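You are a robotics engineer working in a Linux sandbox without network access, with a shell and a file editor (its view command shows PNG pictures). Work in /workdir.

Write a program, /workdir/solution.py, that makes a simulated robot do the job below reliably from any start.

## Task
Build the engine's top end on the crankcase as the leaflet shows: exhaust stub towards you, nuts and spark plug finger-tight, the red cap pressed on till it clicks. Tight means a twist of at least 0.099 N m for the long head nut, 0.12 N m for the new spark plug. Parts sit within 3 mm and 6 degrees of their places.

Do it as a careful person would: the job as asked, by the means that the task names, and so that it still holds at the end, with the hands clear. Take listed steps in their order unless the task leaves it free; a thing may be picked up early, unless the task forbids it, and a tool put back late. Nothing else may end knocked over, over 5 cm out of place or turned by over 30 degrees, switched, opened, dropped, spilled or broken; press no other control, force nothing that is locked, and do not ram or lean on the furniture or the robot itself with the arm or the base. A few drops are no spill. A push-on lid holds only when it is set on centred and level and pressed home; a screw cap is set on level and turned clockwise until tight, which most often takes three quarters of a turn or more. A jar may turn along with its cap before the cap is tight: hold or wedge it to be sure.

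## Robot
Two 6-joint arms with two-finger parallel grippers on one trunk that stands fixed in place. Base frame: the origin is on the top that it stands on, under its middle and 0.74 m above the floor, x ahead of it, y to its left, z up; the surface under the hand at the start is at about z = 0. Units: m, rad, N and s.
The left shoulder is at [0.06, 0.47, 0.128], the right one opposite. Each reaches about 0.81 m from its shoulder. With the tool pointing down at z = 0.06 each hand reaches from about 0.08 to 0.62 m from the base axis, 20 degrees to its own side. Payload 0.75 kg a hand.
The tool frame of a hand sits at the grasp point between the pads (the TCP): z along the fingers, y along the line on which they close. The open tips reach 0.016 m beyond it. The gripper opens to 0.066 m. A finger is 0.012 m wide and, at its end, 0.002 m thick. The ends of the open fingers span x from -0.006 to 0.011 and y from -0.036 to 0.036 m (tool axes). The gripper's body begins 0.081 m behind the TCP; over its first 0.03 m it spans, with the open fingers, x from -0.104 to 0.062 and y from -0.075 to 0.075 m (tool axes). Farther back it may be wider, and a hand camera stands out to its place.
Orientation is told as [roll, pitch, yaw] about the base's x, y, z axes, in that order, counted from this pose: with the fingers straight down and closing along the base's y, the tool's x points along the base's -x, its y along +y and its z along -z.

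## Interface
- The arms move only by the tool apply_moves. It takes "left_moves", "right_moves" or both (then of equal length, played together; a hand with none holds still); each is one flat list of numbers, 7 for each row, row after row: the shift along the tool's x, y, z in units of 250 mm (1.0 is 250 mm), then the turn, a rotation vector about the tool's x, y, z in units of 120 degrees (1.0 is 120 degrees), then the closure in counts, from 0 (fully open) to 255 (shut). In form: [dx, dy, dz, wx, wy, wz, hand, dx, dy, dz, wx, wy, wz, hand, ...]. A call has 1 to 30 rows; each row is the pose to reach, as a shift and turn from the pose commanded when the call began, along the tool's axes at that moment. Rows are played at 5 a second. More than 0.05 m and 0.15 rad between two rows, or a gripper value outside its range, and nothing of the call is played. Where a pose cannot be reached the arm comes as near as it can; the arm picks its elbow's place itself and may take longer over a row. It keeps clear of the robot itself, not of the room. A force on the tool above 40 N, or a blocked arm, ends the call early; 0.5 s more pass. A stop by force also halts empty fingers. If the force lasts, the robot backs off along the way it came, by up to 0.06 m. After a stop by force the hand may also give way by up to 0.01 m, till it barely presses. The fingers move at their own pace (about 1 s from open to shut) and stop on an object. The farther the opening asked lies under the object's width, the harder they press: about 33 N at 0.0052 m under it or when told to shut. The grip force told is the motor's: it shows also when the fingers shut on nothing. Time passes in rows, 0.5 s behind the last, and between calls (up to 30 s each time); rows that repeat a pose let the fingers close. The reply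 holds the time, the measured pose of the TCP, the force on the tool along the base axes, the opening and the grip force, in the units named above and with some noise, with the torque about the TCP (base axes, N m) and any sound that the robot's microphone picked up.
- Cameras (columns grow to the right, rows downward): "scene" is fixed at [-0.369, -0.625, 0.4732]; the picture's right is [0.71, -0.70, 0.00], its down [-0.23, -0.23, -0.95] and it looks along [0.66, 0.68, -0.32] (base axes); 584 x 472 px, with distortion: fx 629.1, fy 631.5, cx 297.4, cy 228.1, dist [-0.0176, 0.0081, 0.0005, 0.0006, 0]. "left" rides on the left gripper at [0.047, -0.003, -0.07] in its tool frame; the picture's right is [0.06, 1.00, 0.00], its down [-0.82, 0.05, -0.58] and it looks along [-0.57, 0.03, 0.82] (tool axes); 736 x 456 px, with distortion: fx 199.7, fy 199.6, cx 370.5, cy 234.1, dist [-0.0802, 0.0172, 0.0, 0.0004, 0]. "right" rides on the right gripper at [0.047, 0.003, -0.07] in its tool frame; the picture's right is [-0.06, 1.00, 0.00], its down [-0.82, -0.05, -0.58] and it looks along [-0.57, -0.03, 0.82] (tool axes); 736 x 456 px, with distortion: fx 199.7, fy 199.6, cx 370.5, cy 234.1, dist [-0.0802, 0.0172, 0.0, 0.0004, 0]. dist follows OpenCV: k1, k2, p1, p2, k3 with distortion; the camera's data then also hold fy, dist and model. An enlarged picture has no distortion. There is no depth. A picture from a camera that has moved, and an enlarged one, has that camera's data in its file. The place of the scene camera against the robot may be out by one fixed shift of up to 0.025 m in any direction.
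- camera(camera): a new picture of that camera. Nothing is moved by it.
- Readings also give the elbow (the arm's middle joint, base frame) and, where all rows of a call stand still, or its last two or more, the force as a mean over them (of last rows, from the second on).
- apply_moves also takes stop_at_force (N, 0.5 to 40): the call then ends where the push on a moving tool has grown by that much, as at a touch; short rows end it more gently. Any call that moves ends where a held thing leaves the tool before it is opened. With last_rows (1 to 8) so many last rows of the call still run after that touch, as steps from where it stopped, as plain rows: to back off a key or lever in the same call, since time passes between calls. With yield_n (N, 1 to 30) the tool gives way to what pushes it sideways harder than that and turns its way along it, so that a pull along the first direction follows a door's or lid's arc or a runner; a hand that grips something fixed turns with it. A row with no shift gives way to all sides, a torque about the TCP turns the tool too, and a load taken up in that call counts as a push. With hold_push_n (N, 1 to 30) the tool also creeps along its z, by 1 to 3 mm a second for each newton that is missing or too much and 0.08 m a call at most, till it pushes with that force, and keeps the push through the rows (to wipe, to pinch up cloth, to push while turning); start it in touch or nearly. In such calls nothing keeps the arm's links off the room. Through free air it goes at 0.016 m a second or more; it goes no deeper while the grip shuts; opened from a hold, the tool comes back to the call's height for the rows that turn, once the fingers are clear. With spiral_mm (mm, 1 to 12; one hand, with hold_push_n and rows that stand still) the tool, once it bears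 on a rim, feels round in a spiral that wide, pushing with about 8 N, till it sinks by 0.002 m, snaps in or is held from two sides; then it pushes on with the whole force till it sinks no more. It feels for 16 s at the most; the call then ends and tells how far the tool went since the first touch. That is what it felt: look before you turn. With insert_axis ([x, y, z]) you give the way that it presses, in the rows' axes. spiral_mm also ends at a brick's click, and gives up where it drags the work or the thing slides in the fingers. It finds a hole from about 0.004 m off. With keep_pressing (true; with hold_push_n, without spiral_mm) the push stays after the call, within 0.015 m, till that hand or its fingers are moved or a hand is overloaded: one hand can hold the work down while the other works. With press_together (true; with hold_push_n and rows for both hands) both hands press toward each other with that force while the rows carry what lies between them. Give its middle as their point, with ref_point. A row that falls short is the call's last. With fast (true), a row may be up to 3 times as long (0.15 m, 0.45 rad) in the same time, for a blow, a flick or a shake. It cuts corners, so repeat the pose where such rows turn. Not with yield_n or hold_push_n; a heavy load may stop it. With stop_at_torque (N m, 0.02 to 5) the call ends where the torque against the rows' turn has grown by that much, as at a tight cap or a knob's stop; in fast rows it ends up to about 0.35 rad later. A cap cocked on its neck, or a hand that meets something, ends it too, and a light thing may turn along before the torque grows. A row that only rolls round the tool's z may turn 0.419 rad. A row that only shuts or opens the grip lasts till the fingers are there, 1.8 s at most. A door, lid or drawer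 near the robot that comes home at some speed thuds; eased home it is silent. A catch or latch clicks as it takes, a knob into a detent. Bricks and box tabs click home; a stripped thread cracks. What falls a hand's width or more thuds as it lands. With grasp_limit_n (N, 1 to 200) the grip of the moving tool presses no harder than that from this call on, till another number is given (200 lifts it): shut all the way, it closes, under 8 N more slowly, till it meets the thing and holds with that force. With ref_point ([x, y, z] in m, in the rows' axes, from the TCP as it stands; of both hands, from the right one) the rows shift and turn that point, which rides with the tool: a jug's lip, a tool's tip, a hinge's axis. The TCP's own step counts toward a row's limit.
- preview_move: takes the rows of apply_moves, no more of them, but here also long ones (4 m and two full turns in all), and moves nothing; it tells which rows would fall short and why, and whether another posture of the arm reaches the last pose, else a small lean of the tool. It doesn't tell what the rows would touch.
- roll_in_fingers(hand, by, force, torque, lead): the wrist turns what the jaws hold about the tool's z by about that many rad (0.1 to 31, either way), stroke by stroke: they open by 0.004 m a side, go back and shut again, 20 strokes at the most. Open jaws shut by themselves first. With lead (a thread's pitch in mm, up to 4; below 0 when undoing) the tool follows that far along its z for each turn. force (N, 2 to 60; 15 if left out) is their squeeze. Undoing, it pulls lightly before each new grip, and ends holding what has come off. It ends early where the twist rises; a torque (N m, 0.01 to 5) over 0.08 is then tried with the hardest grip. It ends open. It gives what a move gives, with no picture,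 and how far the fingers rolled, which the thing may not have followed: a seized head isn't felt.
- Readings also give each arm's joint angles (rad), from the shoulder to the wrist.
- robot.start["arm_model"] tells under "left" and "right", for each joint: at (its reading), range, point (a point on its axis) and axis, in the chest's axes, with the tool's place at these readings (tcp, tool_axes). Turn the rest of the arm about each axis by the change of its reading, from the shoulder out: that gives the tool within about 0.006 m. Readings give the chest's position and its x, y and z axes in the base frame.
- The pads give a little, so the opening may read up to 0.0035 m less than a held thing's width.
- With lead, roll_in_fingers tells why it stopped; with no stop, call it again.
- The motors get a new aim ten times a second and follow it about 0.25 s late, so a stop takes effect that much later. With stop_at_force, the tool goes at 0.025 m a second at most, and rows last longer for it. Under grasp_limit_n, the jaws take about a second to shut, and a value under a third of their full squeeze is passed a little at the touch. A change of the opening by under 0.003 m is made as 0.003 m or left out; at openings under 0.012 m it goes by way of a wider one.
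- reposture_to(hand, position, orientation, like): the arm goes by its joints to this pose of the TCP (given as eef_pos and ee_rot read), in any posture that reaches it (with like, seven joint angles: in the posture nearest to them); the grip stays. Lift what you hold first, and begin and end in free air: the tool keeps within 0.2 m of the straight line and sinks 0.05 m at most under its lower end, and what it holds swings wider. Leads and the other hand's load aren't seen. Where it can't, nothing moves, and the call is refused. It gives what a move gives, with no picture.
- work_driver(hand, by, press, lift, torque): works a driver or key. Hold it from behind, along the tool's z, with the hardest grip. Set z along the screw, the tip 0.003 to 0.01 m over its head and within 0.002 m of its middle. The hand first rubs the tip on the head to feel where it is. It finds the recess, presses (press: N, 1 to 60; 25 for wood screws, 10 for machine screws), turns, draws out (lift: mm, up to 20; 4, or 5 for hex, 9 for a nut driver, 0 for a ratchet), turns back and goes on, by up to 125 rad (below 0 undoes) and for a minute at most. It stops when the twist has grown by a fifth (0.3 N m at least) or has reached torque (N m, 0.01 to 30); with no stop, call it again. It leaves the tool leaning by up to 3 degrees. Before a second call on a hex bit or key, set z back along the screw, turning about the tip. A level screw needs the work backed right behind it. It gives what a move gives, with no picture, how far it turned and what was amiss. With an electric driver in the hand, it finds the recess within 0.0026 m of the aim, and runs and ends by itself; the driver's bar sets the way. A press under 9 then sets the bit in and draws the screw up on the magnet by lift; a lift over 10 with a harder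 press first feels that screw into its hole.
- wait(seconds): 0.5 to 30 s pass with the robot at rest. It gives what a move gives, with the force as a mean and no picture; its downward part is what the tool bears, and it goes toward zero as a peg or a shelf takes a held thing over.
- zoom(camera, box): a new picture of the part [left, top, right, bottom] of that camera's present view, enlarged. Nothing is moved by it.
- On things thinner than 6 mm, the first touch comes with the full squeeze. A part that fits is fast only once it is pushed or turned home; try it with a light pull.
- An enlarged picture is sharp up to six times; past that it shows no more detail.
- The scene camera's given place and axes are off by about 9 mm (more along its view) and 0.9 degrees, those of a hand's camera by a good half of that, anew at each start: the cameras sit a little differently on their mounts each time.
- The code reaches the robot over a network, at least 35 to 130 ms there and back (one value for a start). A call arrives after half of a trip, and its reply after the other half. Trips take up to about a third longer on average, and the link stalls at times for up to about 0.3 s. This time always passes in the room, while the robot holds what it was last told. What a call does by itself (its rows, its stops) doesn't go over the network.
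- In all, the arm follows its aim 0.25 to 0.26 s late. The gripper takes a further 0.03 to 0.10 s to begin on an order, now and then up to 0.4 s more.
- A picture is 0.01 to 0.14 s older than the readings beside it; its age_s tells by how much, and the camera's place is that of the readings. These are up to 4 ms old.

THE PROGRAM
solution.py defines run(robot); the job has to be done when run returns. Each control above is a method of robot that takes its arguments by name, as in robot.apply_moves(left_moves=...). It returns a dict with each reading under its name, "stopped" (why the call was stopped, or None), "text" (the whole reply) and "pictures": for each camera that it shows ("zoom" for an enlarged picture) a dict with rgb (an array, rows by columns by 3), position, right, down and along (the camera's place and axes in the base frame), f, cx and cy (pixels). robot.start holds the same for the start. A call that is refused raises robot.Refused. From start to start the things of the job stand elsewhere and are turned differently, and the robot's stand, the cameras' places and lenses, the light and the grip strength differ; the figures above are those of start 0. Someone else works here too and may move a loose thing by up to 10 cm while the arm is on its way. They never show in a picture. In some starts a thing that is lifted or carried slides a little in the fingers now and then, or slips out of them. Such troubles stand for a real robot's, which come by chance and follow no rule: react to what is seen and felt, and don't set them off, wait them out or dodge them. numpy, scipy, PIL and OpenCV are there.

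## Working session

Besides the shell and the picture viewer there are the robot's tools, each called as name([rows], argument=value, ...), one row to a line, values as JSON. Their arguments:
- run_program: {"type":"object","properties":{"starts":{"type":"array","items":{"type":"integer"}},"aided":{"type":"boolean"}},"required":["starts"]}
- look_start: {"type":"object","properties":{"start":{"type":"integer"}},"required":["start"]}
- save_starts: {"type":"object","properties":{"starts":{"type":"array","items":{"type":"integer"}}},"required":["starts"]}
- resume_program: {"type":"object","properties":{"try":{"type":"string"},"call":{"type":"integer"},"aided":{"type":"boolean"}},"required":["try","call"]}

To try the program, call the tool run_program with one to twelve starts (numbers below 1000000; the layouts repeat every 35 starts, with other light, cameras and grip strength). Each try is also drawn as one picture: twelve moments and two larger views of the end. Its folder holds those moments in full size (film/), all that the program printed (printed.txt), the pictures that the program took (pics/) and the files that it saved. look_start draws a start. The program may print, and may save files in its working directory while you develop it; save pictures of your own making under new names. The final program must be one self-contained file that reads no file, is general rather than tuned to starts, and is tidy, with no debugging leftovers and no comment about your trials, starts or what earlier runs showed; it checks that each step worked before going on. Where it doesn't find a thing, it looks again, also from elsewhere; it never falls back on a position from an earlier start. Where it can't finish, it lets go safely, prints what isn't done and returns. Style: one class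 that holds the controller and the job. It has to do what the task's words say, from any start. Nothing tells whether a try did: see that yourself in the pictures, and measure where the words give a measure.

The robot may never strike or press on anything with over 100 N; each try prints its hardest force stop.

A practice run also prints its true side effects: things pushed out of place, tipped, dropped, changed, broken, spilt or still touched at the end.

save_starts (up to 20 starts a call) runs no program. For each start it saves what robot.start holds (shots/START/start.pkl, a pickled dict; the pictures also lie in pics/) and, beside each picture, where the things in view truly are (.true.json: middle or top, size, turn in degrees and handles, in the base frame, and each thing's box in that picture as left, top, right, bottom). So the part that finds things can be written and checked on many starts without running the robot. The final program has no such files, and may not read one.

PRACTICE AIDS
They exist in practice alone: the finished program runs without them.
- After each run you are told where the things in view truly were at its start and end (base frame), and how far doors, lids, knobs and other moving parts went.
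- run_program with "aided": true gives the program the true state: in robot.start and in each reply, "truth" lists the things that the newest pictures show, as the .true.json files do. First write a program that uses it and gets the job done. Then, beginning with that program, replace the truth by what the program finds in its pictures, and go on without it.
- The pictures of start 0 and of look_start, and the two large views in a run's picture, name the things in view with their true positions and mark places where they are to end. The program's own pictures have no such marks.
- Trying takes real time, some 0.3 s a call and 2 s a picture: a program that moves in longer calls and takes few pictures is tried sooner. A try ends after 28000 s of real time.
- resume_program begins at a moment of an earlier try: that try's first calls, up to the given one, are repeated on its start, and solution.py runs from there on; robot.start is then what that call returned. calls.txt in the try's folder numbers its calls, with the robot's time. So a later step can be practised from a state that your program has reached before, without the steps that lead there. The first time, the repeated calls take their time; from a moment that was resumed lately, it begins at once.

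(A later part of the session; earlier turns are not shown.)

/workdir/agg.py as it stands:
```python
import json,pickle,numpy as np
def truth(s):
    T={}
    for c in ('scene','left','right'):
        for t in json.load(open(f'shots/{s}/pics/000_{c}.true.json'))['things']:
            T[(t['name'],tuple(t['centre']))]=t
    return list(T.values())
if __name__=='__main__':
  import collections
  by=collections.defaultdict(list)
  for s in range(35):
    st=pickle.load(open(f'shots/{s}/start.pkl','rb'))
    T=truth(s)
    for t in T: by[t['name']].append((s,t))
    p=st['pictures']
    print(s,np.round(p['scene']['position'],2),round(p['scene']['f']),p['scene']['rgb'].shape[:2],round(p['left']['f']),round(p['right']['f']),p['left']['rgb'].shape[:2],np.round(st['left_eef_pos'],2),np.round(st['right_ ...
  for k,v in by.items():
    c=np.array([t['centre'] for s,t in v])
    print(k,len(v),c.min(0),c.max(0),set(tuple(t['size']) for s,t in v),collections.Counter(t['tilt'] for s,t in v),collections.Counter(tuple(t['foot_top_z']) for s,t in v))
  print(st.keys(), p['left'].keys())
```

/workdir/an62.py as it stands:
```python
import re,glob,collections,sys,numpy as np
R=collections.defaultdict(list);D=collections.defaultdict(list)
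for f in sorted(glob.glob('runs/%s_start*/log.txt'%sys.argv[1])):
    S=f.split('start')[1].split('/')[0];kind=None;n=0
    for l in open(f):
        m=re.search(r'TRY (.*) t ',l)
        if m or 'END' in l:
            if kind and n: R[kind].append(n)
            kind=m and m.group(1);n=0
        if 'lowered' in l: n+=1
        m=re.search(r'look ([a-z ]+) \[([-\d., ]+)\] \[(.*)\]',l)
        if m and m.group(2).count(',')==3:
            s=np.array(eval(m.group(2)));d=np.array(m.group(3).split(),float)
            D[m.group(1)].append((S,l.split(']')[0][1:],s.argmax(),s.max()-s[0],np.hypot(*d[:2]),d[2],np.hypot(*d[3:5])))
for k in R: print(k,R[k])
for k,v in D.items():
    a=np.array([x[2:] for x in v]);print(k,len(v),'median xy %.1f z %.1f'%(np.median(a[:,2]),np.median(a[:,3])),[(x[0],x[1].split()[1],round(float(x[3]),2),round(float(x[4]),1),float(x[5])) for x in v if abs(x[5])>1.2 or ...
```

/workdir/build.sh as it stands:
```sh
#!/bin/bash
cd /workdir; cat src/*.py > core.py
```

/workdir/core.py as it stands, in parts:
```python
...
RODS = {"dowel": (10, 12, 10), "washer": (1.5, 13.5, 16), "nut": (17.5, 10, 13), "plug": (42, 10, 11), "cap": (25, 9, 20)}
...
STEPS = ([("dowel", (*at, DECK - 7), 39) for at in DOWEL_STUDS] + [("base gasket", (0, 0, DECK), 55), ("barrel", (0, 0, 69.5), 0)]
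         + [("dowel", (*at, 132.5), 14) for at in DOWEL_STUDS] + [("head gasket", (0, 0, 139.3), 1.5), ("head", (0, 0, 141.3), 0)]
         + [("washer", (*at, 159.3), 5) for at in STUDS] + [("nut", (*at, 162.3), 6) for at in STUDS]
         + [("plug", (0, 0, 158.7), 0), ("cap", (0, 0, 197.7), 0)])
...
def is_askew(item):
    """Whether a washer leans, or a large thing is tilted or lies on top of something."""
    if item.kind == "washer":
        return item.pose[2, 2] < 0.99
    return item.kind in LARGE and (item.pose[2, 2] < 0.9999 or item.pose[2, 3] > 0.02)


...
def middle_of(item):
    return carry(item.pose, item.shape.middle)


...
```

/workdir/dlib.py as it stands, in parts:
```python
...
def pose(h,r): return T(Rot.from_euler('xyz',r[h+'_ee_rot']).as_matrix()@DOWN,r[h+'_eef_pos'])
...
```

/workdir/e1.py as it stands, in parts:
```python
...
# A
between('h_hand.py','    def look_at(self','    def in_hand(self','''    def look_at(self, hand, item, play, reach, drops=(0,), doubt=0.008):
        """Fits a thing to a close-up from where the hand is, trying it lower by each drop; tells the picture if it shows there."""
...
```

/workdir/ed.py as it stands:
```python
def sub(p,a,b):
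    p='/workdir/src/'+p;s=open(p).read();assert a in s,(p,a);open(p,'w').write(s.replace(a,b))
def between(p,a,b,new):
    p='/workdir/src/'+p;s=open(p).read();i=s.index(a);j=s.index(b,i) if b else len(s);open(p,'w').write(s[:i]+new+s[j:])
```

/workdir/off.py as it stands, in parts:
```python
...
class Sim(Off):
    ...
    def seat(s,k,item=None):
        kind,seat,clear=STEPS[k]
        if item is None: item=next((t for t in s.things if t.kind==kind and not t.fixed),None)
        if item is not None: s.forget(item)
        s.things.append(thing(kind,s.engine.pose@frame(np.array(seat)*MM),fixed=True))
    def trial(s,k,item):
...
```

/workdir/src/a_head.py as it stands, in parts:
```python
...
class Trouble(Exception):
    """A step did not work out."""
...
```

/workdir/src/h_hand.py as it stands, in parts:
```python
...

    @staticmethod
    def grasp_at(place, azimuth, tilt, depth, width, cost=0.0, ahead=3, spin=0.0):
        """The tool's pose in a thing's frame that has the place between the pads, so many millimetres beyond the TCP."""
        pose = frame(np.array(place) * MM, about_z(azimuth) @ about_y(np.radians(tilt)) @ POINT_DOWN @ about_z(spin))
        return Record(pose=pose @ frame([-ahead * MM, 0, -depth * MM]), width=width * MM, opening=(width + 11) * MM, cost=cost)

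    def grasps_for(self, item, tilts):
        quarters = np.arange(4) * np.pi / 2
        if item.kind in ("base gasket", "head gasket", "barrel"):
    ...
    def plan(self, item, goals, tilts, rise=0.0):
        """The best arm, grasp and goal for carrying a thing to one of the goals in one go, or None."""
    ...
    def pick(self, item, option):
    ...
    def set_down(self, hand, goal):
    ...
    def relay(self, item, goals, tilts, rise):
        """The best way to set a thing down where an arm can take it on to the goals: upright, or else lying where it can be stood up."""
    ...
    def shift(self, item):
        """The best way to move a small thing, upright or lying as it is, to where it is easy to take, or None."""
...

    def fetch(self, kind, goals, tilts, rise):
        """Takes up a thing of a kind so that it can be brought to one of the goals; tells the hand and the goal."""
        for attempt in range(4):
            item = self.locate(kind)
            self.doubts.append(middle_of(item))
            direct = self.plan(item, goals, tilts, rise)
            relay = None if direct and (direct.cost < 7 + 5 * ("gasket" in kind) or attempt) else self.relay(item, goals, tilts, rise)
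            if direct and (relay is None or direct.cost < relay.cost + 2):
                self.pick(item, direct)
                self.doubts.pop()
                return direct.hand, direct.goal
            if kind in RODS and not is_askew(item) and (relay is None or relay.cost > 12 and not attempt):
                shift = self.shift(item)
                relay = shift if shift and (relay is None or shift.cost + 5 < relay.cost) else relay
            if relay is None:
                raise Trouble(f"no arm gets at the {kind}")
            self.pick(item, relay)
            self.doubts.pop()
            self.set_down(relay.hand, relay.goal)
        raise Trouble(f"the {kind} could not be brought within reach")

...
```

```bash
cd /workdir; cat > e11.py <<'EOF'
from ed import *
between('h_hand.py','            direct = self.plan(item, goals, tilts, rise)','        raise Trouble(f"the {kind} could not be brought','''            direct = best = self.plan(item, goals, tilts, rise)
            if best is None or best.cost > 7 + 5 * ("gasket" in kind) + 6 * attempt:
                best = self.cheaper(best, self.relay(item, goals, tilts, rise), 2)
            if kind in RODS and not is_askew(item) and (best is None or best.cost > 14 + 6 * attempt):
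                best = self.cheaper(best, self.shift(item), 7)
            if best is None:
                raise Trouble(f"no arm gets at the {kind}")
            self.pick(item, best)
            self.doubts.pop()
            if best is direct:
                return direct.hand, direct.goal
            self.set_down(best.hand, best.goal)
''')
sub('h_hand.py','''    def fetch(self''','''    @staticmethod
    def cheaper(option, detour, surcharge):
        """The cheaper of two ways to take a thing, either of which may be None."""
        if detour is not None:
            detour.cost += surcharge
        return min(filter(None, [option, detour]), key=lambda way: way.cost, default=None)

    def fetch(self''')
EOF
PYTHONPATH=. python e11.py; ./build.sh; cat > an47.py <<'EOF'
from off import *
import sys
for L in ([int(a[1:]) for a in sys.argv[1:]] if sys.argv[1][0]=='L' else range(35)[int(sys.argv[1])::2]):
    b=Sim(L);t0=time.time();out=[]
    for k in range(18):
        kind=STEPS[k][0];it=next((t for t in b.things if t.kind==kind and not t.fixed),None)
        if it is not None:
            at=middle_of(it)[:2].round(3);log=b.trial(k,it)
            if any(isinstance(l,str) or l[1]>14 for l in log): out.append((k,kind,*at,log))
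        else: out.append((k,kind,'none'))
        b.seat(k,it)
    print(L,b.engine.pose[:2,3].round(3),round(time.time()-t0),out,flush=True)
EOF
(timeout 560 python an47.py L1 L5 L15 L17 L28 L13 L25 L30 > v/p0.txt 2>&1 & timeout 560 python an47.py L10 L16 L22 L24 L26 L31 L33 L34 > v/p1.txt 2>&1; wait); cat v/p0.txt v/p1.txt | cut -c1-300
```

```text
1 [0.298 0.071] 32 [(15, 'nut', 0.575, -0.104, [('r', 27.0), ('l', 1.2)])]
5 [ 0.299 -0.032] 44 []
15 [ 0.292 -0.033] 55 [(12, 'nut', 0.259, 0.029, [('l', 14.4), ('l', 7.2), ('l', 1.5)])]
17 [ 0.298 -0.027] 56 []
28 [0.245 0.021] 63 [(3, 'barrel', 0.382, 0.122, ['clear nut [0.159 0.013]', ('r', 18.6), ('l', 0.8)]), (12, 'nut', 0.344, 0.019, [('l', 14.2), ('l', 6.1), ('l', 0.9)]), (17, 'cap', 0.228, -0.07, [('r', 23.1), ('r', 2.1)])]
13 [ 0.294 -0.032] 47 [(15, 'nut', 0.136, -0.364, [('r', 16.0), ('r', 7.6), ('r', 0.9)])]
25 [0.245 0.116] 38 [(14, 'nut', 0.437, -0.062, [('r', 20.6), ('r', 8.5), ('l', 0.8)])]
30 [0.293 0.018] 56 [(15, 'nut', 0.145, 0.139, [('l', 20.1), ('l', 7.0), ('r', 1.5)])]
10 [0.292 0.019] 55 [(3, 'barrel', 0.415, 0.154, ['clear nut [0.361 0.02 ]', ('l', 10.6), ('l', 1.2)]), (12, 'nut', 0.417, 0.05, [('l', 14.4), ('r', 6.8), ('l', 1.1)]), (14, 'nut', 0.467, -0.035, [('r', 15.3), ('r', 6.9), ('l', 1.4)])]
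16 [0.299 0.068] 45 [(17, 'cap', 0.253, -0.025, [('r', 24.7), ('r', 3.7)])]
22 [0.247 0.016] 31 [(3, 'barrel', 0.376, 0.051, ['clear nut [0.157 0.046]', ('l', 5.4), ('l', 1.1)]), (14, 'nut', 0.07, 0.047, [('l', 14.2), ('l', 6.9), ('l', 1.1)])]
24 [ 0.296 -0.029] 55 [(12, 'nut', 0.287, 0.064, [('l', 14.7), ('l', 7.5), ('l', 1.6)])]
26 [0.295 0.172] 38 [(3, 'barrel', 0.418, 0.346, ['clear dowel [0.222 0.187]', ('l', 6.2), ('l', 0.4)])]
31 [ 0.292 -0.028] 40 []
33 [0.251 0.021] 50 []
34 [ 0.291 -0.031] 42 [(3, 'barrel', 0.403, 0.131, ['clear plug [0.369 0.035]', ('l', 8.0), ('l', 1.9)])]
```

```bash
cd /workdir; free -m; nproc; df -h /workdir | tail -1
mkdir -p backup; cp core.py backup/core_before034.py
```

```text
               total        used        free      shared  buff/cache   available
Mem:            3984         342        3575          13         298        3642
Swap:              0           0           0
2
/dev/vda        252G  2.5G   79G   4% /
```

run_program(starts=[153,168,171,164,166,150,156,142,143,149], aided=true)

```text
start 153: the program ran to its end; ended at 3844 s after 2509 calls; force stops 6, the hardest at 49 N; side effects: none; picture: runs/034_start153/film.png
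truly, at the start (base frame, m): grey base gasket middle [0.195, 0.184, 0.016], turned -93.0 degrees; copper head gasket middle [0.401, 0.314, 0.016], turned -76.0 degrees; black cylinder barrel middle [0.419, 0.075, 0.035], turned 1.0 degrees; finned cylinder head middle [0.148, 0.016, 0.015], turned -9.0 degrees; hollow dowel middle [0.22, -0.043, 0.007], turned -112.0 degrees; thick washer middle [0.324, -0.151, 0.021], turned -81.0 degrees; hollow dowel middle [0.338, 0.134, 0.007], turned -17.0 degrees; thick washer middle [0.331, -0.195, 0.021], turned -81.0 degrees; hollow dowel middle [0.382, -0.401, 0.007], turned 122.0 degrees; thick washer middle [0.338, -0.238, 0.021], turned -81.0 degrees; hollow dowel middle [0.07, -0.307, 0.007], turned -69.0 degrees; thick washer middle [0.345, -0.281, 0.021], turned -81.0 degrees; long head nut middle [0.454, -0.034, 0.007], turned -65.0 degrees; long head nut middle [0.241, 0.094, 0.007], turned 90.0 degrees; long head nut middle [0.157, -0.067, 0.007], turned -117.0 degrees; long head nut middle [0.139, -0.361, 0.007], turned 77.0 degrees
truly, at the end (base frame, m): grey base gasket middle [0.295, -0.031, 0.069], turned -180.0 degrees; copper head gasket middle [0.295, -0.031, 0.14], turned 180.0 degrees; black cylinder barrel middle [0.28, -0.03, 0.104], turned -90.0 degrees; finned cylinder head middle [0.294, -0.031, 0.156], turned 90.0 degrees; hollow dowel middle [0.323, -0.058, 0.139], turned 68.0 degrees; thick washer middle [0.188, 0.009, 0.002], turned -95.0 degrees; thick washer middle [0.186, 0.113, 0.002], turned -149.0 degrees; thick washer middle [0.441, -0.094, 0.002], turned -56.0 degrees; long head nut middle [0.323, -0.058, 0.171], turned 16.0 degrees; long head nut middle [0.267, -0.002, 0.171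], turned 70.0 degrees; long head nut middle [0.323, -0.002, 0.174], turned 91.0 degrees; long head nut middle [0.285, -0.057, 0.165], turned 2.0 degrees; new spark plug middle [0.454, -0.193, 0.019], turned 174.0 degrees; red plug cap middle [0.169, -0.172, 0.01], turned 97.0 degrees; new shoe middle [0.255, -0.482, 0.014], turned -90.0 degrees; flange nut middle [0.295, -0.67, 0.093], turned -90.0 degrees
Stopped: the nut is no longer where it was. Not done: nut, plug, cap.

start 168: the program ran to its end; ended at 3149 s after 2228 calls; force stops 12, the hardest at 55 N; side effects: none; picture: runs/034_start168/film.png
truly, at the start (base frame, m): grey base gasket middle [0.196, 0.337, 0.016], turned -88.0 degrees; copper head gasket middle [0.378, 0.338, 0.016], turned -94.0 degrees; black cylinder barrel middle [0.386, 0.12, 0.035], turned 29.0 degrees; finned cylinder head middle [0.247, 0.202, 0.015], turned 73.0 degrees; hollow dowel middle [0.377, -0.188, 0.016], turned 10.0 degrees; thick washer middle [0.258, -0.112, 0.021], turned -90.0 degrees; hollow dowel middle [0.097, -0.228, 0.007], turned 47.0 degrees; thick washer middle [0.258, -0.156, 0.021], turned -90.0 degrees; hollow dowel middle [0.474, -0.232, 0.007], turned 65.0 degrees; thick washer middle [0.258, -0.2, 0.021], turned -90.0 degrees; thick washer middle [0.258, -0.244, 0.021], turned -90.0 degrees; long head nut middle [0.159, 0.014, 0.007], turned 175.0 degrees; long head nut middle [0.428, -0.125, 0.007], turned 153.0 degrees; long head nut middle [0.344, 0.017, 0.007], turned 167.0 degrees; long head nut middle [0.358, -0.25, 0.016], turned -46.0 degrees; new spark plug middle [0.382, -0.055, 0.01], turned -56.0 degrees
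truly, at the end (base frame, m): grey base gasket middle [0.246, 0.021, 0.069], turned 0.0 degrees; copper head gasket middle [0.244, 0.02, 0.14], turned 0.0 degrees; black cylinder barrel middle [0.23, 0.02, 0.105], turned -90.0 degrees; finned cylinder head middle [0.245, 0.02, 0.156], turned -89.0 degrees; thick washer middle [0.273, -0.008, 0.161], turned -114.0 degrees; thick washer middle [0.217, 0.042, 0.174], turned 67.0 degrees; hollow dowel middle [0.273, -0.008, 0.139], turned 26.0 degrees; long head nut middle [0.428, -0.125, 0.007], turned 153.0 degrees; long head nut middle [0.344, 0.017, 0.007], turned 167.0 degrees; long head nut middle [0.364, -0.235, 0.016], turned -165.0 degrees; new spark plug middle [0.382, -0.054, 0.01], turned -62.0 degrees; red plug cap middle [0.231, -0.063, 0.018], turned 147.0 degrees; flange nut middle [0.245, -0.62, 0.093], turned -90.0 degrees; blue shoe spring middle [0.248, -0.593, 0.059], turned 175.0 degrees; clutch bell middle [0.245, -0.62, 0.061], turned -90.0 degrees; new shoe middle [0.31, -0.432, 0.014], turned -90.0 degrees
Stopped: no loose washer was found. Not done: washer, washer, nut, nut, nut, nut, plug, cap.

start 171: the program ran to its end; ended at 2494 s after 1558 calls; force stops 3, the hardest at 40 N; side effects: none; picture: runs/034_start171/film.png
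truly, at the start (base frame, m): grey base gasket middle [0.154, 0.296, 0.016], turned -60.0 degrees; copper head gasket middle [0.411, 0.297, 0.016], turned -88.0 degrees; black cylinder barrel middle [0.174, 0.162, 0.035], turned 0.0 degrees; finned cylinder head middle [0.424, 0.079, 0.015], turned 33.0 degrees; hollow dowel middle [0.241, -0.104, 0.015], turned 109.0 degrees; thick washer middle [0.325, -0.167, 0.021], turned -89.0 degrees; hollow dowel middle [0.14, -0.05, 0.007], turned 5.0 degrees; thick washer middle [0.326, -0.211, 0.021], turned -89.0 degrees; hollow dowel middle [0.466, -0.346, 0.007], turned -128.0 degrees; thick washer middle [0.327, -0.255, 0.021], turned -89.0 degrees; hollow dowel middle [0.473, -0.05, 0.007], turned 171.0 degrees; thick washer middle [0.328, -0.299, 0.021], turned -89.0 degrees; long head nut middle [0.201, -0.025, 0.007], turned 124.0 degrees; long head nut middle [0.277, -0.237, 0.016], turned 176.0 degrees; long head nut middle [0.409, -0.038, 0.007], turned 55.0 degrees; long head nut middle [0.107, -0.269, 0.007], turned 102.0 degrees
truly, at the end (base frame, m): grey base gasket middle [0.295, -0.03, 0.069], turned 180.0 degrees; copper head gasket middle [0.295, -0.03, 0.14], turned 0.0 degrees; black cylinder barrel middle [0.28, -0.03, 0.104], turned -90.0 degrees; finned cylinder head middle [0.294, -0.031, 0.156], turned 90.0 degrees; thick washer middle [0.323, -0.002, 0.16], turned -157.0 degrees; thick washer middle [0.303, -0.049, 0.161], turned 1.0 degrees; thick washer middle [0.069, -0.014, 0.002], turned -97.0 degrees; hollow dowel middle [0.267, -0.002, 0.069], turned 99.0 degrees; thick washer middle [0.267, -0.058, 0.16], turned 22.0 degrees; long head nut middle [0.267, -0.058, 0.174], turned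 49.0 degrees; long head nut middle [0.267, -0.002, 0.171], turned 11.0 degrees; long head nut middle [0.323, -0.058, 0.171], turned -169.0 degrees; long head nut middle [0.323, -0.002, 0.174], turned -67.0 degrees; new spark plug middle [0.294, -0.031, 0.193], turned 158.0 degrees; red plug cap middle [0.294, -0.031, 0.223], turned -158.0 degrees; new shoe middle [0.254, -0.482, 0.014], turned -90.0 degrees

start 164: the program ran to its end; ended at 3353 s after 2399 calls; force stops 5, the hardest at 40 N; side effects: none; picture: runs/034_start164/film.png
truly, at the start (base frame, m): grey base gasket middle [0.203, 0.204, 0.016], turned -114.0 degrees; copper head gasket middle [0.431, 0.244, 0.016], turned -75.0 degrees; black cylinder barrel middle [0.432, -0.006, 0.035], turned 155.0 degrees; finned cylinder head middle [0.123, 0.018, 0.015], turned -94.0 degrees; hollow dowel middle [0.33, 0.045, 0.015], turned -109.0 degrees; thick washer middle [0.308, -0.162, 0.021], turned -90.0 degrees; hollow dowel middle [0.159, -0.056, 0.007], turned 151.0 degrees; thick washer middle [0.308, -0.206, 0.021], turned -90.0 degrees; hollow dowel middle [0.338, -0.116, 0.007], turned 106.0 degrees; thick washer middle [0.308, -0.25, 0.021], turned -90.0 degrees; hollow dowel middle [0.234, -0.134, 0.005], turned 15.0 degrees; thick washer middle [0.308, -0.294, 0.021], turned -90.0 degrees; long head nut middle [0.288, 0.063, 0.007], turned 103.0 degrees; long head nut middle [0.195, -0.153, 0.007], turned 56.0 degrees; long head nut middle [0.474, -0.195, 0.007], turned -70.0 degrees; long head nut middle [0.387, -0.383, 0.007], turned 25.0 degrees
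truly, at the end (base frame, m): grey base gasket middle [0.295, -0.03, 0.069], turned -180.0 degrees; copper head gasket middle [0.294, -0.029, 0.14], turned 0.0 degrees; black cylinder barrel middle [0.28, -0.03, 0.105], turned -90.0 degrees; finned cylinder head middle [0.295, -0.03, 0.156], turned 90.0 degrees; thick washer middle [0.272, -0.013, 0.161], turned 4.0 degrees; thick washer middle [0.323, -0.058, 0.161], turned -68.0 degrees; thick washer middle [0.257, -0.013, 0.161], turned -5.0 degrees; thick washer middle [0.267, -0.002, 0.161], turned -153.0 degrees; long head nut middle [0.288, 0.064, 0.007], turned 101.0 degrees; long head nut middle [0.195, -0.153, 0.007], turned 56.0 degrees; long head nut middle [0.474, -0.195, 0.007], turned -70.0 degrees; long head nut middle [0.387, -0.383, 0.007], turned 25.0 degrees; new spark plug middle [0.478, -0.336, 0.01], turned -23.0 degrees; red plug cap middle [0.384, -0.229, 0.019], turned -34.0 degrees; new shoe middle [0.254, -0.482, 0.014], turned -90.0 degrees; flange nut middle [0.295, -0.67, 0.093], turned -90.0 degrees
Stopped: no loose washer was found. Not done: washer, washer, nut, nut, nut, nut, plug, cap.

start 166: the program ran to its end; ended at 2648 s after 1843 calls; force stops 0; side effects: none; picture: runs/034_start166/film.png
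truly, at the start (base frame, m): grey base gasket middle [0.289, 0.526, 0.016], turned -57.0 degrees; copper head gasket middle [0.406, 0.529, 0.016], turned -85.0 degrees; black cylinder barrel middle [0.419, 0.343, 0.035], turned 139.0 degrees; finned cylinder head middle [0.193, 0.341, 0.015], turned 58.0 degrees; hollow dowel middle [0.222, 0.184, 0.005], turned -90.0 degrees; thick washer middle [0.308, 0.038, 0.021], turned -90.0 degrees; hollow dowel middle [0.186, -0.036, 0.007], turned -133.0 degrees; thick washer middle [0.308, -0.006, 0.021], turned -90.0 degrees; hollow dowel middle [0.518, -0.112, 0.007], turned 149.0 degrees; thick washer middle [0.308, -0.05, 0.021], turned -90.0 degrees; hollow dowel middle [0.191, 0.107, 0.007], turned -64.0 degrees; thick washer middle [0.308, -0.094, 0.021], turned -90.0 degrees; long head nut middle [0.354, -0.124, 0.011], turned -90.0 degrees; long head nut middle [0.484, -0.026, 0.007], turned 109.0 degrees; long head nut middle [0.272, -0.188, 0.007], turned 157.0 degrees; long head nut middle [0.097, -0.073, 0.007], turned -58.0 degrees
truly, at the end (base frame, m): grey base gasket middle [0.295, 0.17, 0.069], turned 1.0 degrees; copper head gasket middle [0.295, 0.17, 0.14], turned 90.0 degrees; black cylinder barrel middle [0.28, 0.17, 0.105], turned -90.0 degrees; finned cylinder head middle [0.294, 0.17, 0.156], turned 90.0 degrees; thick washer middle [0.303, 0.151, 0.161], turned -172.0 degrees; thick washer middle [0.332, -0.077, 0.016], turned -93.0 degrees; hollow dowel middle [0.267, 0.198, 0.068], turned 168.0 degrees; thick washer middle [0.267, 0.198, 0.161], turned 22.0 degrees; long head nut middle [0.354, -0.13, 0.007], turned 32.0 degrees; long head nut middle [0.484, -0.026, 0.007], turned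 109.0 degrees; long head nut middle [0.272, -0.188, 0.007], turned 157.0 degrees; long head nut middle [0.097, -0.073, 0.007], turned -58.0 degrees; new spark plug middle [0.404, 0.091, 0.01], turned -103.0 degrees; red plug cap middle [0.09, 0.073, 0.01], turned -140.0 degrees; flange nut middle [0.295, -0.47, 0.093], turned -90.0 degrees; clutch bell middle [0.295, -0.47, 0.061], turned -90.0 degrees
Stopped: no loose washer was found. Not done: washer, washer, washer, nut, nut, nut, nut, plug, cap.

start 150: the program ran to its end; ended at 2868 s after 1935 calls; force stops 1, the hardest at 40 N; side effects: none; picture: runs/034_start150/film.png
truly, at the start (base frame, m): grey base gasket middle [0.266, 0.29, 0.016], turned -86.0 degrees; copper head gasket middle [0.411, 0.33, 0.016], turned -75.0 degrees; black cylinder barrel middle [0.418, 0.157, 0.035], turned -75.0 degrees; finned cylinder head middle [0.165, -0.025, 0.015], turned -110.0 degrees; hollow dowel middle [0.19, 0.24, 0.007], turned -39.0 degrees; thick washer middle [0.308, -0.112, 0.021], turned -90.0 degrees; hollow dowel middle [0.395, -0.231, 0.016], turned 89.0 degrees; thick washer middle [0.308, -0.156, 0.021], turned -90.0 degrees; hollow dowel middle [0.447, -0.225, 0.007], turned 26.0 degrees; thick washer middle [0.308, -0.2, 0.021], turned -90.0 degrees; hollow dowel middle [0.063, -0.052, 0.007], turned 163.0 degrees; thick washer middle [0.308, -0.244, 0.021], turned -90.0 degrees; long head nut middle [0.432, -0.098, 0.016], turned 3.0 degrees; long head nut middle [0.422, 0.052, 0.007], turned -121.0 degrees; long head nut middle [0.363, 0.022, 0.007], turned -16.0 degrees; long head nut middle [0.471, -0.032, 0.007], turned -20.0 degrees
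truly, at the end (base frame, m): grey base gasket middle [0.294, 0.02, 0.069], turned 0.0 degrees; copper head gasket middle [0.296, 0.02, 0.14], turned 0.0 degrees; black cylinder barrel middle [0.28, 0.02, 0.105], turned -90.0 degrees; finned cylinder head middle [0.295, 0.019, 0.156], turned -90.0 degrees; thick washer middle [0.327, 0.001, 0.161], turned -5.0 degrees; thick washer middle [0.323, -0.008, 0.161], turned -23.0 degrees; hollow dowel middle [0.267, 0.048, 0.07], turned -127.0 degrees; long head nut middle [0.43, -0.099, 0.016], turned 180.0 degrees; long head nut middle [0.422, 0.052, 0.007], turned -121.0 degrees; long head nut middle [0.081, 0.161, 0.007], turned -59.0 degrees; long head nut middle [0.471, -0.032, 0.007], turned -20.0 degrees; new spark plug middle [0.189, -0.187, 0.01], turned 124.0 degrees; red plug cap middle [0.22, -0.287, 0.01], turned -169.0 degrees; flange nut middle [0.295, -0.62, 0.093], turned -90.0 degrees; blue shoe spring middle [0.298, -0.593, 0.059], turned 175.0 degrees; clutch bell middle [0.295, -0.62, 0.061], turned -90.0 degrees
Stopped: no loose washer was found. Not done: washer, nut, nut, nut, nut, plug, cap.

start 156: the program ran to its end; ended at 1555 s after 909 calls; force stops 1, the hardest at 40 N; side effects: none; picture: runs/034_start156/film.png
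truly, at the start (base frame, m): grey base gasket middle [0.111, 0.313, 0.016], turned -66.0 degrees; copper head gasket middle [0.436, 0.415, 0.016], turned -58.0 degrees; black cylinder barrel middle [0.393, 0.193, 0.035], turned -179.0 degrees; finned cylinder head middle [0.08, 0.132, 0.015], turned -30.0 degrees; hollow dowel middle [0.168, 0.061, 0.007], turned -41.0 degrees; thick washer middle [0.308, -0.062, 0.021], turned -90.0 degrees; hollow dowel middle [0.201, 0.099, 0.007], turned -69.0 degrees; thick washer middle [0.308, -0.106, 0.021], turned -90.0 degrees; hollow dowel middle [0.113, -0.104, 0.007], turned 175.0 degrees; thick washer middle [0.308, -0.15, 0.021], turned -90.0 degrees; hollow dowel middle [0.356, -0.142, 0.016], turned 108.0 degrees; thick washer middle [0.308, -0.194, 0.021], turned -90.0 degrees; long head nut middle [0.46, 0.004, 0.007], turned -40.0 degrees; long head nut middle [0.278, -0.141, 0.016], turned -172.0 degrees; long head nut middle [0.189, 0.008, 0.007], turned 106.0 degrees; long head nut middle [0.415, 0.063, 0.007], turned -78.0 degrees
truly, at the end (base frame, m): 
Stopped: no arm gets at the washer. Not done: washer, nut, nut, nut, nut, plug, cap.

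start 142: the program ran to its end; ended at 2124 s after 1580 calls; force stops 1, the hardest at 40 N; side effects: none; picture: runs/034_start142/film.png
truly, at the start (base frame, m): grey base gasket middle [0.242, 0.283, 0.016], turned -103.0 degrees; copper head gasket middle [0.431, 0.3, 0.016], turned -122.0 degrees; black cylinder barrel middle [0.405, 0.149, 0.035], turned -91.0 degrees; finned cylinder head middle [0.184, 0.169, 0.015], turned 81.0 degrees; hollow dowel middle [0.209, 0.035, 0.007], turned 163.0 degrees; thick washer middle [0.333, -0.17, 0.021], turned -80.0 degrees; hollow dowel middle [0.449, -0.243, 0.016], turned 91.0 degrees; thick washer middle [0.341, -0.213, 0.021], turned -80.0 degrees; hollow dowel middle [0.454, -0.202, 0.016], turned 147.0 degrees; thick washer middle [0.349, -0.257, 0.021], turned -80.0 degrees; hollow dowel middle [0.364, 0.076, 0.007], turned 157.0 degrees; thick washer middle [0.357, -0.3, 0.021], turned -80.0 degrees; long head nut middle [0.141, -0.055, 0.007], turned 96.0 degrees; long head nut middle [0.148, 0.023, 0.007], turned -53.0 degrees; long head nut middle [0.406, 0.019, 0.007], turned -21.0 degrees; long head nut middle [0.186, -0.143, 0.007], turned 96.0 degrees
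truly, at the end (base frame, m): grey base gasket middle [0.295, -0.03, 0.069], turned 90.0 degrees; copper head gasket middle [0.295, -0.031, 0.14], turned 90.0 degrees; black cylinder barrel middle [0.281, -0.03, 0.105], turned -91.0 degrees; finned cylinder head middle [0.295, -0.031, 0.156], turned 90.0 degrees; thick washer middle [0.323, -0.058, 0.161], turned -24.0 degrees; hollow dowel middle [0.323, -0.058, 0.139], turned -158.0 degrees; thick washer middle [0.317, -0.011, 0.166], turned 9.0 degrees; hollow dowel middle [0.267, -0.002, 0.068], turned -169.0 degrees; hollow dowel middle [0.323, -0.058, 0.068], turned -152.0 degrees; thick washer middle [0.267, -0.002, 0.161], turned 23.0 degrees; long head nut middle [0.141, -0.055, 0.007], turned 96.0 degrees; long head nut middle [0.148, 0.023, 0.007], turned -53.0 degrees; long head nut middle [0.406, 0.019, 0.007], turned -21.0 degrees; long head nut middle [0.186, -0.143, 0.007], turned 96.0 degrees; new spark plug middle [0.382, -0.29, 0.019], turned -19.0 degrees; red plug cap middle [0.349, -0.133, 0.014], turned 162.0 degrees
Stopped: no loose washer was found. Not done: washer, nut, nut, nut, nut, plug, cap.

start 143: the program ran to its end; ended at 2359 s after 1436 calls; force stops 0; side effects: none; picture: runs/034_start143/film.png
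truly, at the start (base frame, m): grey base gasket middle [0.221, 0.3, 0.016], turned -88.0 degrees; copper head gasket middle [0.391, 0.375, 0.016], turned -72.0 degrees; black cylinder barrel middle [0.168, 0.183, 0.035], turned -107.0 degrees; finned cylinder head middle [0.155, -0.024, 0.015], turned 94.0 degrees; hollow dowel middle [0.167, -0.112, 0.007], turned -35.0 degrees; thick washer middle [0.308, -0.112, 0.021], turned -90.0 degrees; hollow dowel middle [0.24, 0.069, 0.015], turned -32.0 degrees; thick washer middle [0.308, -0.156, 0.021], turned -90.0 degrees; hollow dowel middle [0.452, -0.001, 0.007], turned 144.0 degrees; thick washer middle [0.308, -0.2, 0.021], turned -90.0 degrees; hollow dowel middle [0.329, -0.068, 0.007], turned 108.0 degrees; thick washer middle [0.308, -0.244, 0.021], turned -90.0 degrees; long head nut middle [0.451, 0.208, 0.007], turned 25.0 degrees; long head nut middle [0.432, 0.042, 0.007], turned 147.0 degrees; long head nut middle [0.18, -0.235, 0.007], turned -162.0 degrees; long head nut middle [0.55, -0.154, 0.007], turned -172.0 degrees
truly, at the end (base frame, m): grey base gasket middle [0.295, 0.02, 0.069], turned 0.0 degrees; copper head gasket middle [0.294, 0.02, 0.14], turned 0.0 degrees; black cylinder barrel middle [0.28, 0.02, 0.105], turned -90.0 degrees; finned cylinder head middle [0.295, 0.02, 0.156], turned 90.0 degrees; thick washer middle [0.268, 0.048, 0.16], turned -127.0 degrees; hollow dowel middle [0.323, -0.008, 0.068], turned -176.0 degrees; thick washer middle [0.323, 0.048, 0.16], turned 73.0 degrees; long head nut middle [0.323, -0.008, 0.174], turned 4.0 degrees; long head nut middle [0.323, 0.048, 0.174], turned -123.0 degrees; long head nut middle [0.267, -0.008, 0.174], turned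 -87.0 degrees; long head nut middle [0.267, 0.048, 0.174], turned -115.0 degrees; new spark plug middle [0.295, 0.02, 0.193], turned 169.0 degrees; red plug cap middle [0.295, 0.02, 0.223], turned -95.0 degrees; flange nut middle [0.295, -0.62, 0.093], turned -90.0 degrees; blue shoe spring middle [0.297, -0.593, 0.059], turned 175.0 degrees; clutch bell middle [0.295, -0.62, 0.061], turned -90.0 degrees

start 149: the program ran to its end; ended at 3059 s after 2082 calls; force stops 2, the hardest at 40 N; side effects: none; picture: runs/034_start149/film.png
truly, at the start (base frame, m): grey base gasket middle [0.177, 0.316, 0.016], turned -104.0 degrees; copper head gasket middle [0.436, 0.272, 0.016], turned -61.0 degrees; black cylinder barrel middle [0.44, -0.037, 0.035], turned -164.0 degrees; finned cylinder head middle [0.437, 0.116, 0.015], turned 84.0 degrees; hollow dowel middle [0.497, -0.263, 0.007], turned -160.0 degrees; thick washer middle [0.308, -0.162, 0.021], turned -90.0 degrees; hollow dowel middle [0.169, 0.021, 0.007], turned 154.0 degrees; thick washer middle [0.308, -0.206, 0.021], turned -90.0 degrees; hollow dowel middle [0.473, -0.126, 0.007], turned 9.0 degrees; thick washer middle [0.308, -0.25, 0.021], turned -90.0 degrees; hollow dowel middle [0.5, -0.317, 0.007], turned 8.0 degrees; thick washer middle [0.308, -0.294, 0.021], turned -90.0 degrees; long head nut middle [0.272, -0.352, 0.007], turned -152.0 degrees; long head nut middle [0.254, 0.138, 0.007], turned 36.0 degrees; long head nut middle [0.225, -0.01, 0.007], turned -163.0 degrees; long head nut middle [0.132, -0.091, 0.007], turned -41.0 degrees
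truly, at the end (base frame, m): grey base gasket middle [0.294, -0.03, 0.069], turned 90.0 degrees; copper head gasket middle [0.295, -0.03, 0.14], turned -180.0 degrees; black cylinder barrel middle [0.28, -0.03, 0.105], turned -89.0 degrees; finned cylinder head middle [0.295, -0.03, 0.156], turned 90.0 degrees; thick washer middle [0.323, -0.058, 0.161], turned 69.0 degrees; hollow dowel middle [0.323, -0.058, 0.14], turned -173.0 degrees; thick washer middle [0.323, -0.002, 0.161], turned -32.0 degrees; thick washer middle [0.267, -0.002, 0.161], turned 158.0 degrees; thick washer middle [0.216, 0.002, 0.007], turned 128.0 degrees; long head nut middle [0.272, -0.352, 0.007], turned -152.0 degrees; long head nut middle [0.254, 0.138, 0.007], turned 36.0 degrees; long head nut middle [0.081, -0.162, 0.007], turned 59.0 degrees; long head nut middle [0.132, -0.091, 0.007], turned -41.0 degrees; new spark plug middle [0.227, -0.12, 0.01], turned 61.0 degrees; red plug cap middle [0.427, -0.221, 0.019], turned 162.0 degrees; flange nut middle [0.295, -0.67, 0.093], turned -90.0 degrees
Stopped: no loose washer was found. Not done: washer, nut, nut, nut, nut, plug, cap.
```

```bash
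cd /workdir; awk '/STEP 8/,/STEP 11/' runs/034_start142/log.txt | grep -vE "CHECKPOINT|found|TRY" | cut -c1-150 | head -90
```

```text
[464 p128] ==== STEP 8 washer
[468 p129] examine washer [0.7, 0.76, 0.76] True [ 0.3621 -0.2573  0.0108]
[468 p129] colour washer [0.72 0.75] 0.52
[468 p129] plan washer right 8.63 504 [ 0.63  0.24  1.97 -0.02  0.99 -1.72] [ 1.14  0.62  0.8  -0.02  1.77 -0.41]
[468 p129] plan washer right 9.2 888 [ 0.63  0.24  1.97 -0.02  0.99 -1.72] [ 1.5   0.82  0.99 -0.02  1.39  1.52]
[468 p129] plan washer left 8.51 528 [-1.46  0.31  1.89 -0.01  1.   -1.73] [-1.13  0.64  0.77 -0.01  1.79  0.42]
[468 p129] plan washer right 11.31 888 [ 0.63  0.24  1.97 -0.02  0.99 -1.72] [ 1.34  1.01  0.63 -0.02  1.56 -2.31]
[468 p129] plan washer left 8.51 504 [-1.2   0.33  1.87 -0.01  1.01 -1.21] [-1.13  0.64  0.77 -0.01  1.79  0.42]
[468 p129] plan washer right 8.84 888 [ 0.63  0.24  1.97 -0.02  0.99 -1.72] [ 1.52  0.26  1.98 -0.02  0.96  1.79]
[468 p129] plan washer right 8.25 528 [ 1.52  0.26  1.98 -0.02  0.96  1.79] [ 1.14  0.62  0.8  -0.02  1.77 -0.41]
[468 p129] plan washer right 29.04 1080 [ 0.77  0.28  1.94 -0.32  1.06 -1.14] [ 1.3   0.93  0.82 -0.16  1.23 -2.58]
[468 p129] plan washer left 8.51 504 [-1.05  0.35  1.83 -0.01  1.02  1.29] [-1.13  0.64  0.77 -0.01  1.79  0.42]
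[468 p129] plan washer right 42.07 1080 [ 0.89  0.1   2.37 -1.12  0.58 -1.3 ] [ 1.33  0.99  0.82 -0.62  1.16 -1.84]
[468 p129] plan washer left 8.5 504 [-0.92  0.43  1.69 -0.01  1.08 -1.72] [-1.13  0.64  0.77 -0.01  1.79  0.42]
[468 p129] plan washer right 9.35 888 [ 0.63  0.24  1.97 -0.02  0.99 -1.72] [ 0.82  0.86  0.93 -0.02  1.42  1.63]
[468 p129] plan washer right 8.76 504 [ 0.82  0.86  0.93 -0.02  1.42  1.63] [ 1.14  0.62  0.8  -0.02  1.77 -0.41]
[468 p129] plan washer right 10.17 888 [ 0.63  0.24  1.97 -0.02  0.99 -1.72] [ 1.49  0.55  1.5  -0.02  1.15  0.98]
[468 p129] plan washer right 9.58 528 [ 1.49  0.55  1.5  -0.02  1.15  0.98] [ 1.14  0.62  0.8  -0.02  1.77 -0.41]
[468 p129] plan washer right 28.38 1080 [ 0.77  0.28  1.94 -0.32  1.06 -1.14] [1.49 0.88 0.92 0.15 1.2  2.5 ]
[468 p129] plan washer left 8.56 504 [-1.5   0.16  2.12 -0.01  0.91 -0.21] [-1.13  0.64  0.77 -0.01  1.79  0.42]
[468 p129] plan washer right 28.61 1080 [ 0.77  0.28  1.94 -0.32  1.06 -1.14] [1.38 0.92 0.83 0.16 1.25 2.4 ]
[468 p129] plan washer left 8.55 504 [-1.33  0.18  2.09 -0.01  0.93 -0.03] [-1.13  0.64  0.77 -0.01  1.79  0.42]
[468 p129] plan washer right 8.9 888 [ 0.63  0.24  1.97 -0.02  0.99 -1.72] [ 1.51  0.11  2.2  -0.02  0.89  0.22]
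[468 p129] plan washer right 8.31 504 [ 1.51  0.11  2.2  -0.02  0.89  0.22] [ 1.14  0.62  0.8  -0.02  1.77 -0.41]
[471 p130] look washer [0.71] [-4.1  2.3  0.3  0.   0.   0. ]
[473 p131] look washer [0.6] [-1.4  0.8  0.5  0.   0.   0. ]
[473 p131]   settled 0 [-0.5 -1.1  0.8  2.1 -1.  -4.1]
[476 p131]   settled 2 [ 0.5 -0.4 -0.2 -2.7  5.4 -0.2]
[477 p131]   pressed 3 [-0.6 -1.5 -0.4] [-3.5, -2.0, 8.9] 
[478 p132] look washer [0.63] [-0.3  0.3  0.4  0.   0.   0. ]
[479 p132] closed 0.0127 [-1.  -1.4 -2.8  3.2 -0.5 -1.8]
[482 p133] look washer [0.66, 0.52, 0.56, 0.42] [ -0.3  -0.   -0.3 -24.6  -1.   -0.1]
[483 p134] studs 0.47 [-0.9 -0.1  1.3 -3.2  1.3  8.1]
[486 p134]   settled 1 [ 0.6 -0.6  0.8  0.7 -5.  -3.3]
[487 p135] look washer [0.48, 0.57, 0.61, 0.14] [  0.    0.2  -0.7 -32.1  -0.1   0.2]
[488 p136] studs 0.52 [-0.2 -0.7 -1.3 -3.7  1.2  1.8]
[491 p136]   settled 3 [ 0.1  0.4 -0.7  0.7  1.9  1.4]
[492 p136] lowered [-0.7  0.4  1.3] [5.6, 13.4, 7.5]
[496 p137] studs 0.49 [-0.9 -1.2  0.6  2.   0.3  5.3]
[497 p138] look washer [0.54, 0.5] [-0.2 -0.5 -2.9  1.2 -1.  -0. ]
[497 p138] colour washer [0.1  0.12] 0.04
[497 p138] over seat washer False -1.9
[500 p139] studs 0.45 [-1.3 -1.   0.6 -0.5 -1.7  4.8]
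[501 p140] look washer [0.57, 0.47] [-0.9 -0.2 -3.3  1.  -3.1  0. ]
[501 p140] colour washer [0.1  0.12] 0.05
[501 p140] over seat washer False -2.3
[501 p140] TROUBLE the washer is not in its place on the engine
[507 p141] examine washer [0.78, 0.18, 0.78] True [ 0.3656 -0.3008  0.0202]
[507 p141] colour washer [0.72 0.73] 0.51
[507 p141] plan washer right 3.24 600 [ 0.61  0.07  2.21 -0.28  0.73  0.89] [ 1.09  0.39  1.21  0.11  1.37 -0.48]
[510 p142] look washer [0.78] [ 2.  -0.7  0.   0.   0.   0. ]
[512 p143] look washer [0.78] [ 0.2  0.5 -0.2  0.   0.   0. ]
[513 p143]   settled 1 [  0.5   0.7   1.6   1.6 -13.7   0.4]
[515 p143]   settled 1 [ 0.1  0.1 -0.   5.1  4.6 -0.8]
[516 p144] look washer [0.83] [-0.5 -0.3 -0.5  0.   0.   0. ]
[517 p144] closed 0.0141 [ 0.5 -0.2  0.4 -4.4  5.   2. ]
[520 p145] look washer [0.8, 0.73, 0.71, 0.02] [-0.4 -0.   0.1 25.9 -1.4 -0.1]
[521 p146] studs 0.47 [-0.9 -0.4  1.  -0.5  0.5  7.3]
[523 p146]   settled 0 [ 0.5 -0.5 -0.4  0.8 -3.4  3.1]
[524 p147] look washer [0.79, 0.72, 0.71, 0.05] [-0.  -0.   0.   8.5  1.  -0. ]
[525 p148] studs 0.5 [ 0.1 -0.5 -0.6 -2.8  2.6 -1.2]
[527 p148]   settled 2 [ 0.2 -0.   0.8 -1.9  3.9  0.3]
[528 p148] lowered [-0.7  1.1  2.5] [5.1, 13.5, 6.5]
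[533 p149] studs 0.46 [-1.  -1.1  1.5  4.4 -0.6  3.9]
[534 p150] look washer [0.77, 0.68] [ 0.3  0.4  0.  -2.1  0.2 -0. ]
[534 p150] colour washer [0.22 0.75] 0.13
[534 p150] over seat washer True 1.0
[534 p150] ==== STEP 9 washer
[537 p151] examine washer [0.18, 0.07, 0.66] True [ 0.3407 -0.1724  0.0207]
[537 p151] colour washer [0.72 0.74] 0.51
[537 p151] plan washer right 2.6 552 [ 0.82  0.34  1.78 -0.02  1.08  0.39] [ 0.99  0.51  1.   -0.02  1.69 -0.56]
[540 p152] look washer [0.72] [ 1.7  1.  -0.1  0.   0.   0. ]
[542 p153] look washer [0.77] [-0.6 -0.1 -0.3  0.   0.   0. ]
[543 p153]   settled 1 [  0.6  -0.5   1.4  10.4 -11.8   1.2]
[548 p153]   settled 4 [-0.5 -0.4 -0.7  0.2 -2.2  3.2]
[549 p154] look washer [0.8] [ 0.3 -0.4 -0.4  0.   0.   0. ]
[550 p154] closed 0.0143 [ 0.5 -0.7  1.1  0.8 -2.1 -3.2]
[553 p155] look washer [0.78, 0.67, 0.7, 0.13] [ -0.5   0.3   1.7 -22.9  -0.7  -0.1]
[554 p156] studs 0.47 [-0.7  0.3  0.6 -1.5 -1.1  5.5]
[558 p156]   settled 2 [-0.1 -0.8 -0.9  2.1 -1.4 -1.4]
[559 p157] look washer [0.79, 0.72, 0.7, 0.6] [-0.1  0.   0.  -9.2 -0.4  0. ]
[560 p158] studs 0.5 [-0.3 -0.4 -1.2  0.   0.7 -1.7]
[561 p158]   settled 1 [ 0.4 -0.3 -0.6  3.  -5.5 -0.7]
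[562 p158] lowered [-0.2 -0.2  3.1] [12.3, 18.8, 5.8]
[563 p158] lowered [ 0.2 -0.3  0.5] [8.0, 11.8, 5.8]
[567 p159] studs 0.51 [-0.7 -0.2 -0.4 -0.1  0.1  4.8]
[568 p160] look washer [0.83, 0.75] [-0.2  0.5  0.1 -2.1  0.1  0. ]
[568 p160] colour washer [0.14 0.69] 0.07
[568 p160] over seat washer True 1.1
[568 p160] ==== STEP 10 washer
```

```bash
cd /workdir; python an62.py 034 | cut -c1-700
```

```text
dowel [1, 1, 2, 1, 1, 1, 1, 1, 3, 1, 3, 1, 1, 1, 1, 1, 1, 1, 1, 3, 1, 1, 1, 1, 1, 1, 1, 18, 1, 1, 1, 1, 1, 1, 1, 1, 1, 1, 1, 1, 1]
base gasket [1, 1, 1, 1, 1, 1, 1, 1, 1, 1]
barrel [5, 1, 1, 1, 2, 1, 1, 1, 1, 3]
head gasket [2, 2, 2, 4, 2, 2, 3, 2, 2, 3]
head [1, 1, 1, 3, 1, 1, 1, 1, 1, 1]
washer [1, 1, 2, 1, 1, 2, 1, 1, 1, 1, 1, 1, 1, 1, 2, 7, 1, 2, 1, 2, 1, 1, 1, 1, 1, 1, 1, 1, 1, 1, 1, 1, 1, 1, 1, 1, 1, 1, 1, 7, 1, 1, 1, 1, 1, 1, 1, 2, 1, 1]
nut [1, 1, 1, 2, 1, 1, 3, 18, 17, 3, 1, 3, 1]
plug [1, 1]
cap [1, 1]
dowel 92 median xy 0.3 z 0.0 [('143', 'p64', 0.0, 0.4, -1.4), ('149', 'p99', 0.0, 0.6, 1.5), ('156', 'p93', 0.0, 0.6, -1.3), ('156', 'p103', 0.0, 0.3, 1.4), ('164', 'p131', 0.0, 0.6, 1.3), ('166', 'p53', 0.01, 0.5, -2.9)]
base gasket 20 median xy 0.3 z 0.0 []
barrel 23 median xy 0.7 z 0.0 [('171', 'p82', 0.0, 1.5, 0.9)]
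head gasket 20 median xy 0.3 z 0.0 [('153', 'p142', 0.0, 0.9, -1.7)]
head 20 median xy 0.3 z 0.0 [('156', 'p150', 0.0, 0.4, -3.8)]
washer 120 median xy 0.2 z 0.0 [('142', 'p155', 0.0, 0.6, 1.7), ('143', 'p152', 0.05, 0.3, -1.3), ('149', 'p165', 0.08, 0.4, -3.9), ('149', 'p177', 0.0, 0.4, -2.1), ('150', 'p157', 0.0, 0.5, -1.4), ('150', 'p190', 0.0, 0.1, 1.9), ('153', 'p160', 0.0, 0.0, 4.1), ('153', 'p170', 0.03, 0.3, -2.3), ('153', 'p182', 0.0, 0.1, 1.4), ('153', 'p242', 0.0, 0.4, -1.3), ('156', 'p174', 0.0, 0.3, 1.3), ('156', 'p189', 0.05, 0.4, -1.3), ('156', 'p204', 0.0, 0.4, -1.9), ('156', 'p206', 0.0, 0.8, -1.8), ('164', 'p178', 0.05, 0.3, 3.2), ('164', 'p190', 0.0, 0.3, -2.1), ('164', 'p202', 0.03, 0.3, -4.5), ('166', 'p156', 0.12, 0.4, 3.9), ('168', 'p173', 0.0, 0.2, 1.9), ('168', 'p177', 0.05, 0.1, -4.0), ('168', 
nut 50 median xy 0.5 z 0.1 [('153', 'p278', 0.0, 0.5, -1.7), ('153', 'p319', 0.0, 0.8, -2.4), ('153', 'p352', 0.0, 0.2, 2.6)]
plug 7 median xy 0.5 z 0.0 [('143', 'p284', 0.0, 0.4, -1.3)]
cap 5 median xy 0.9 z -0.4 []
```

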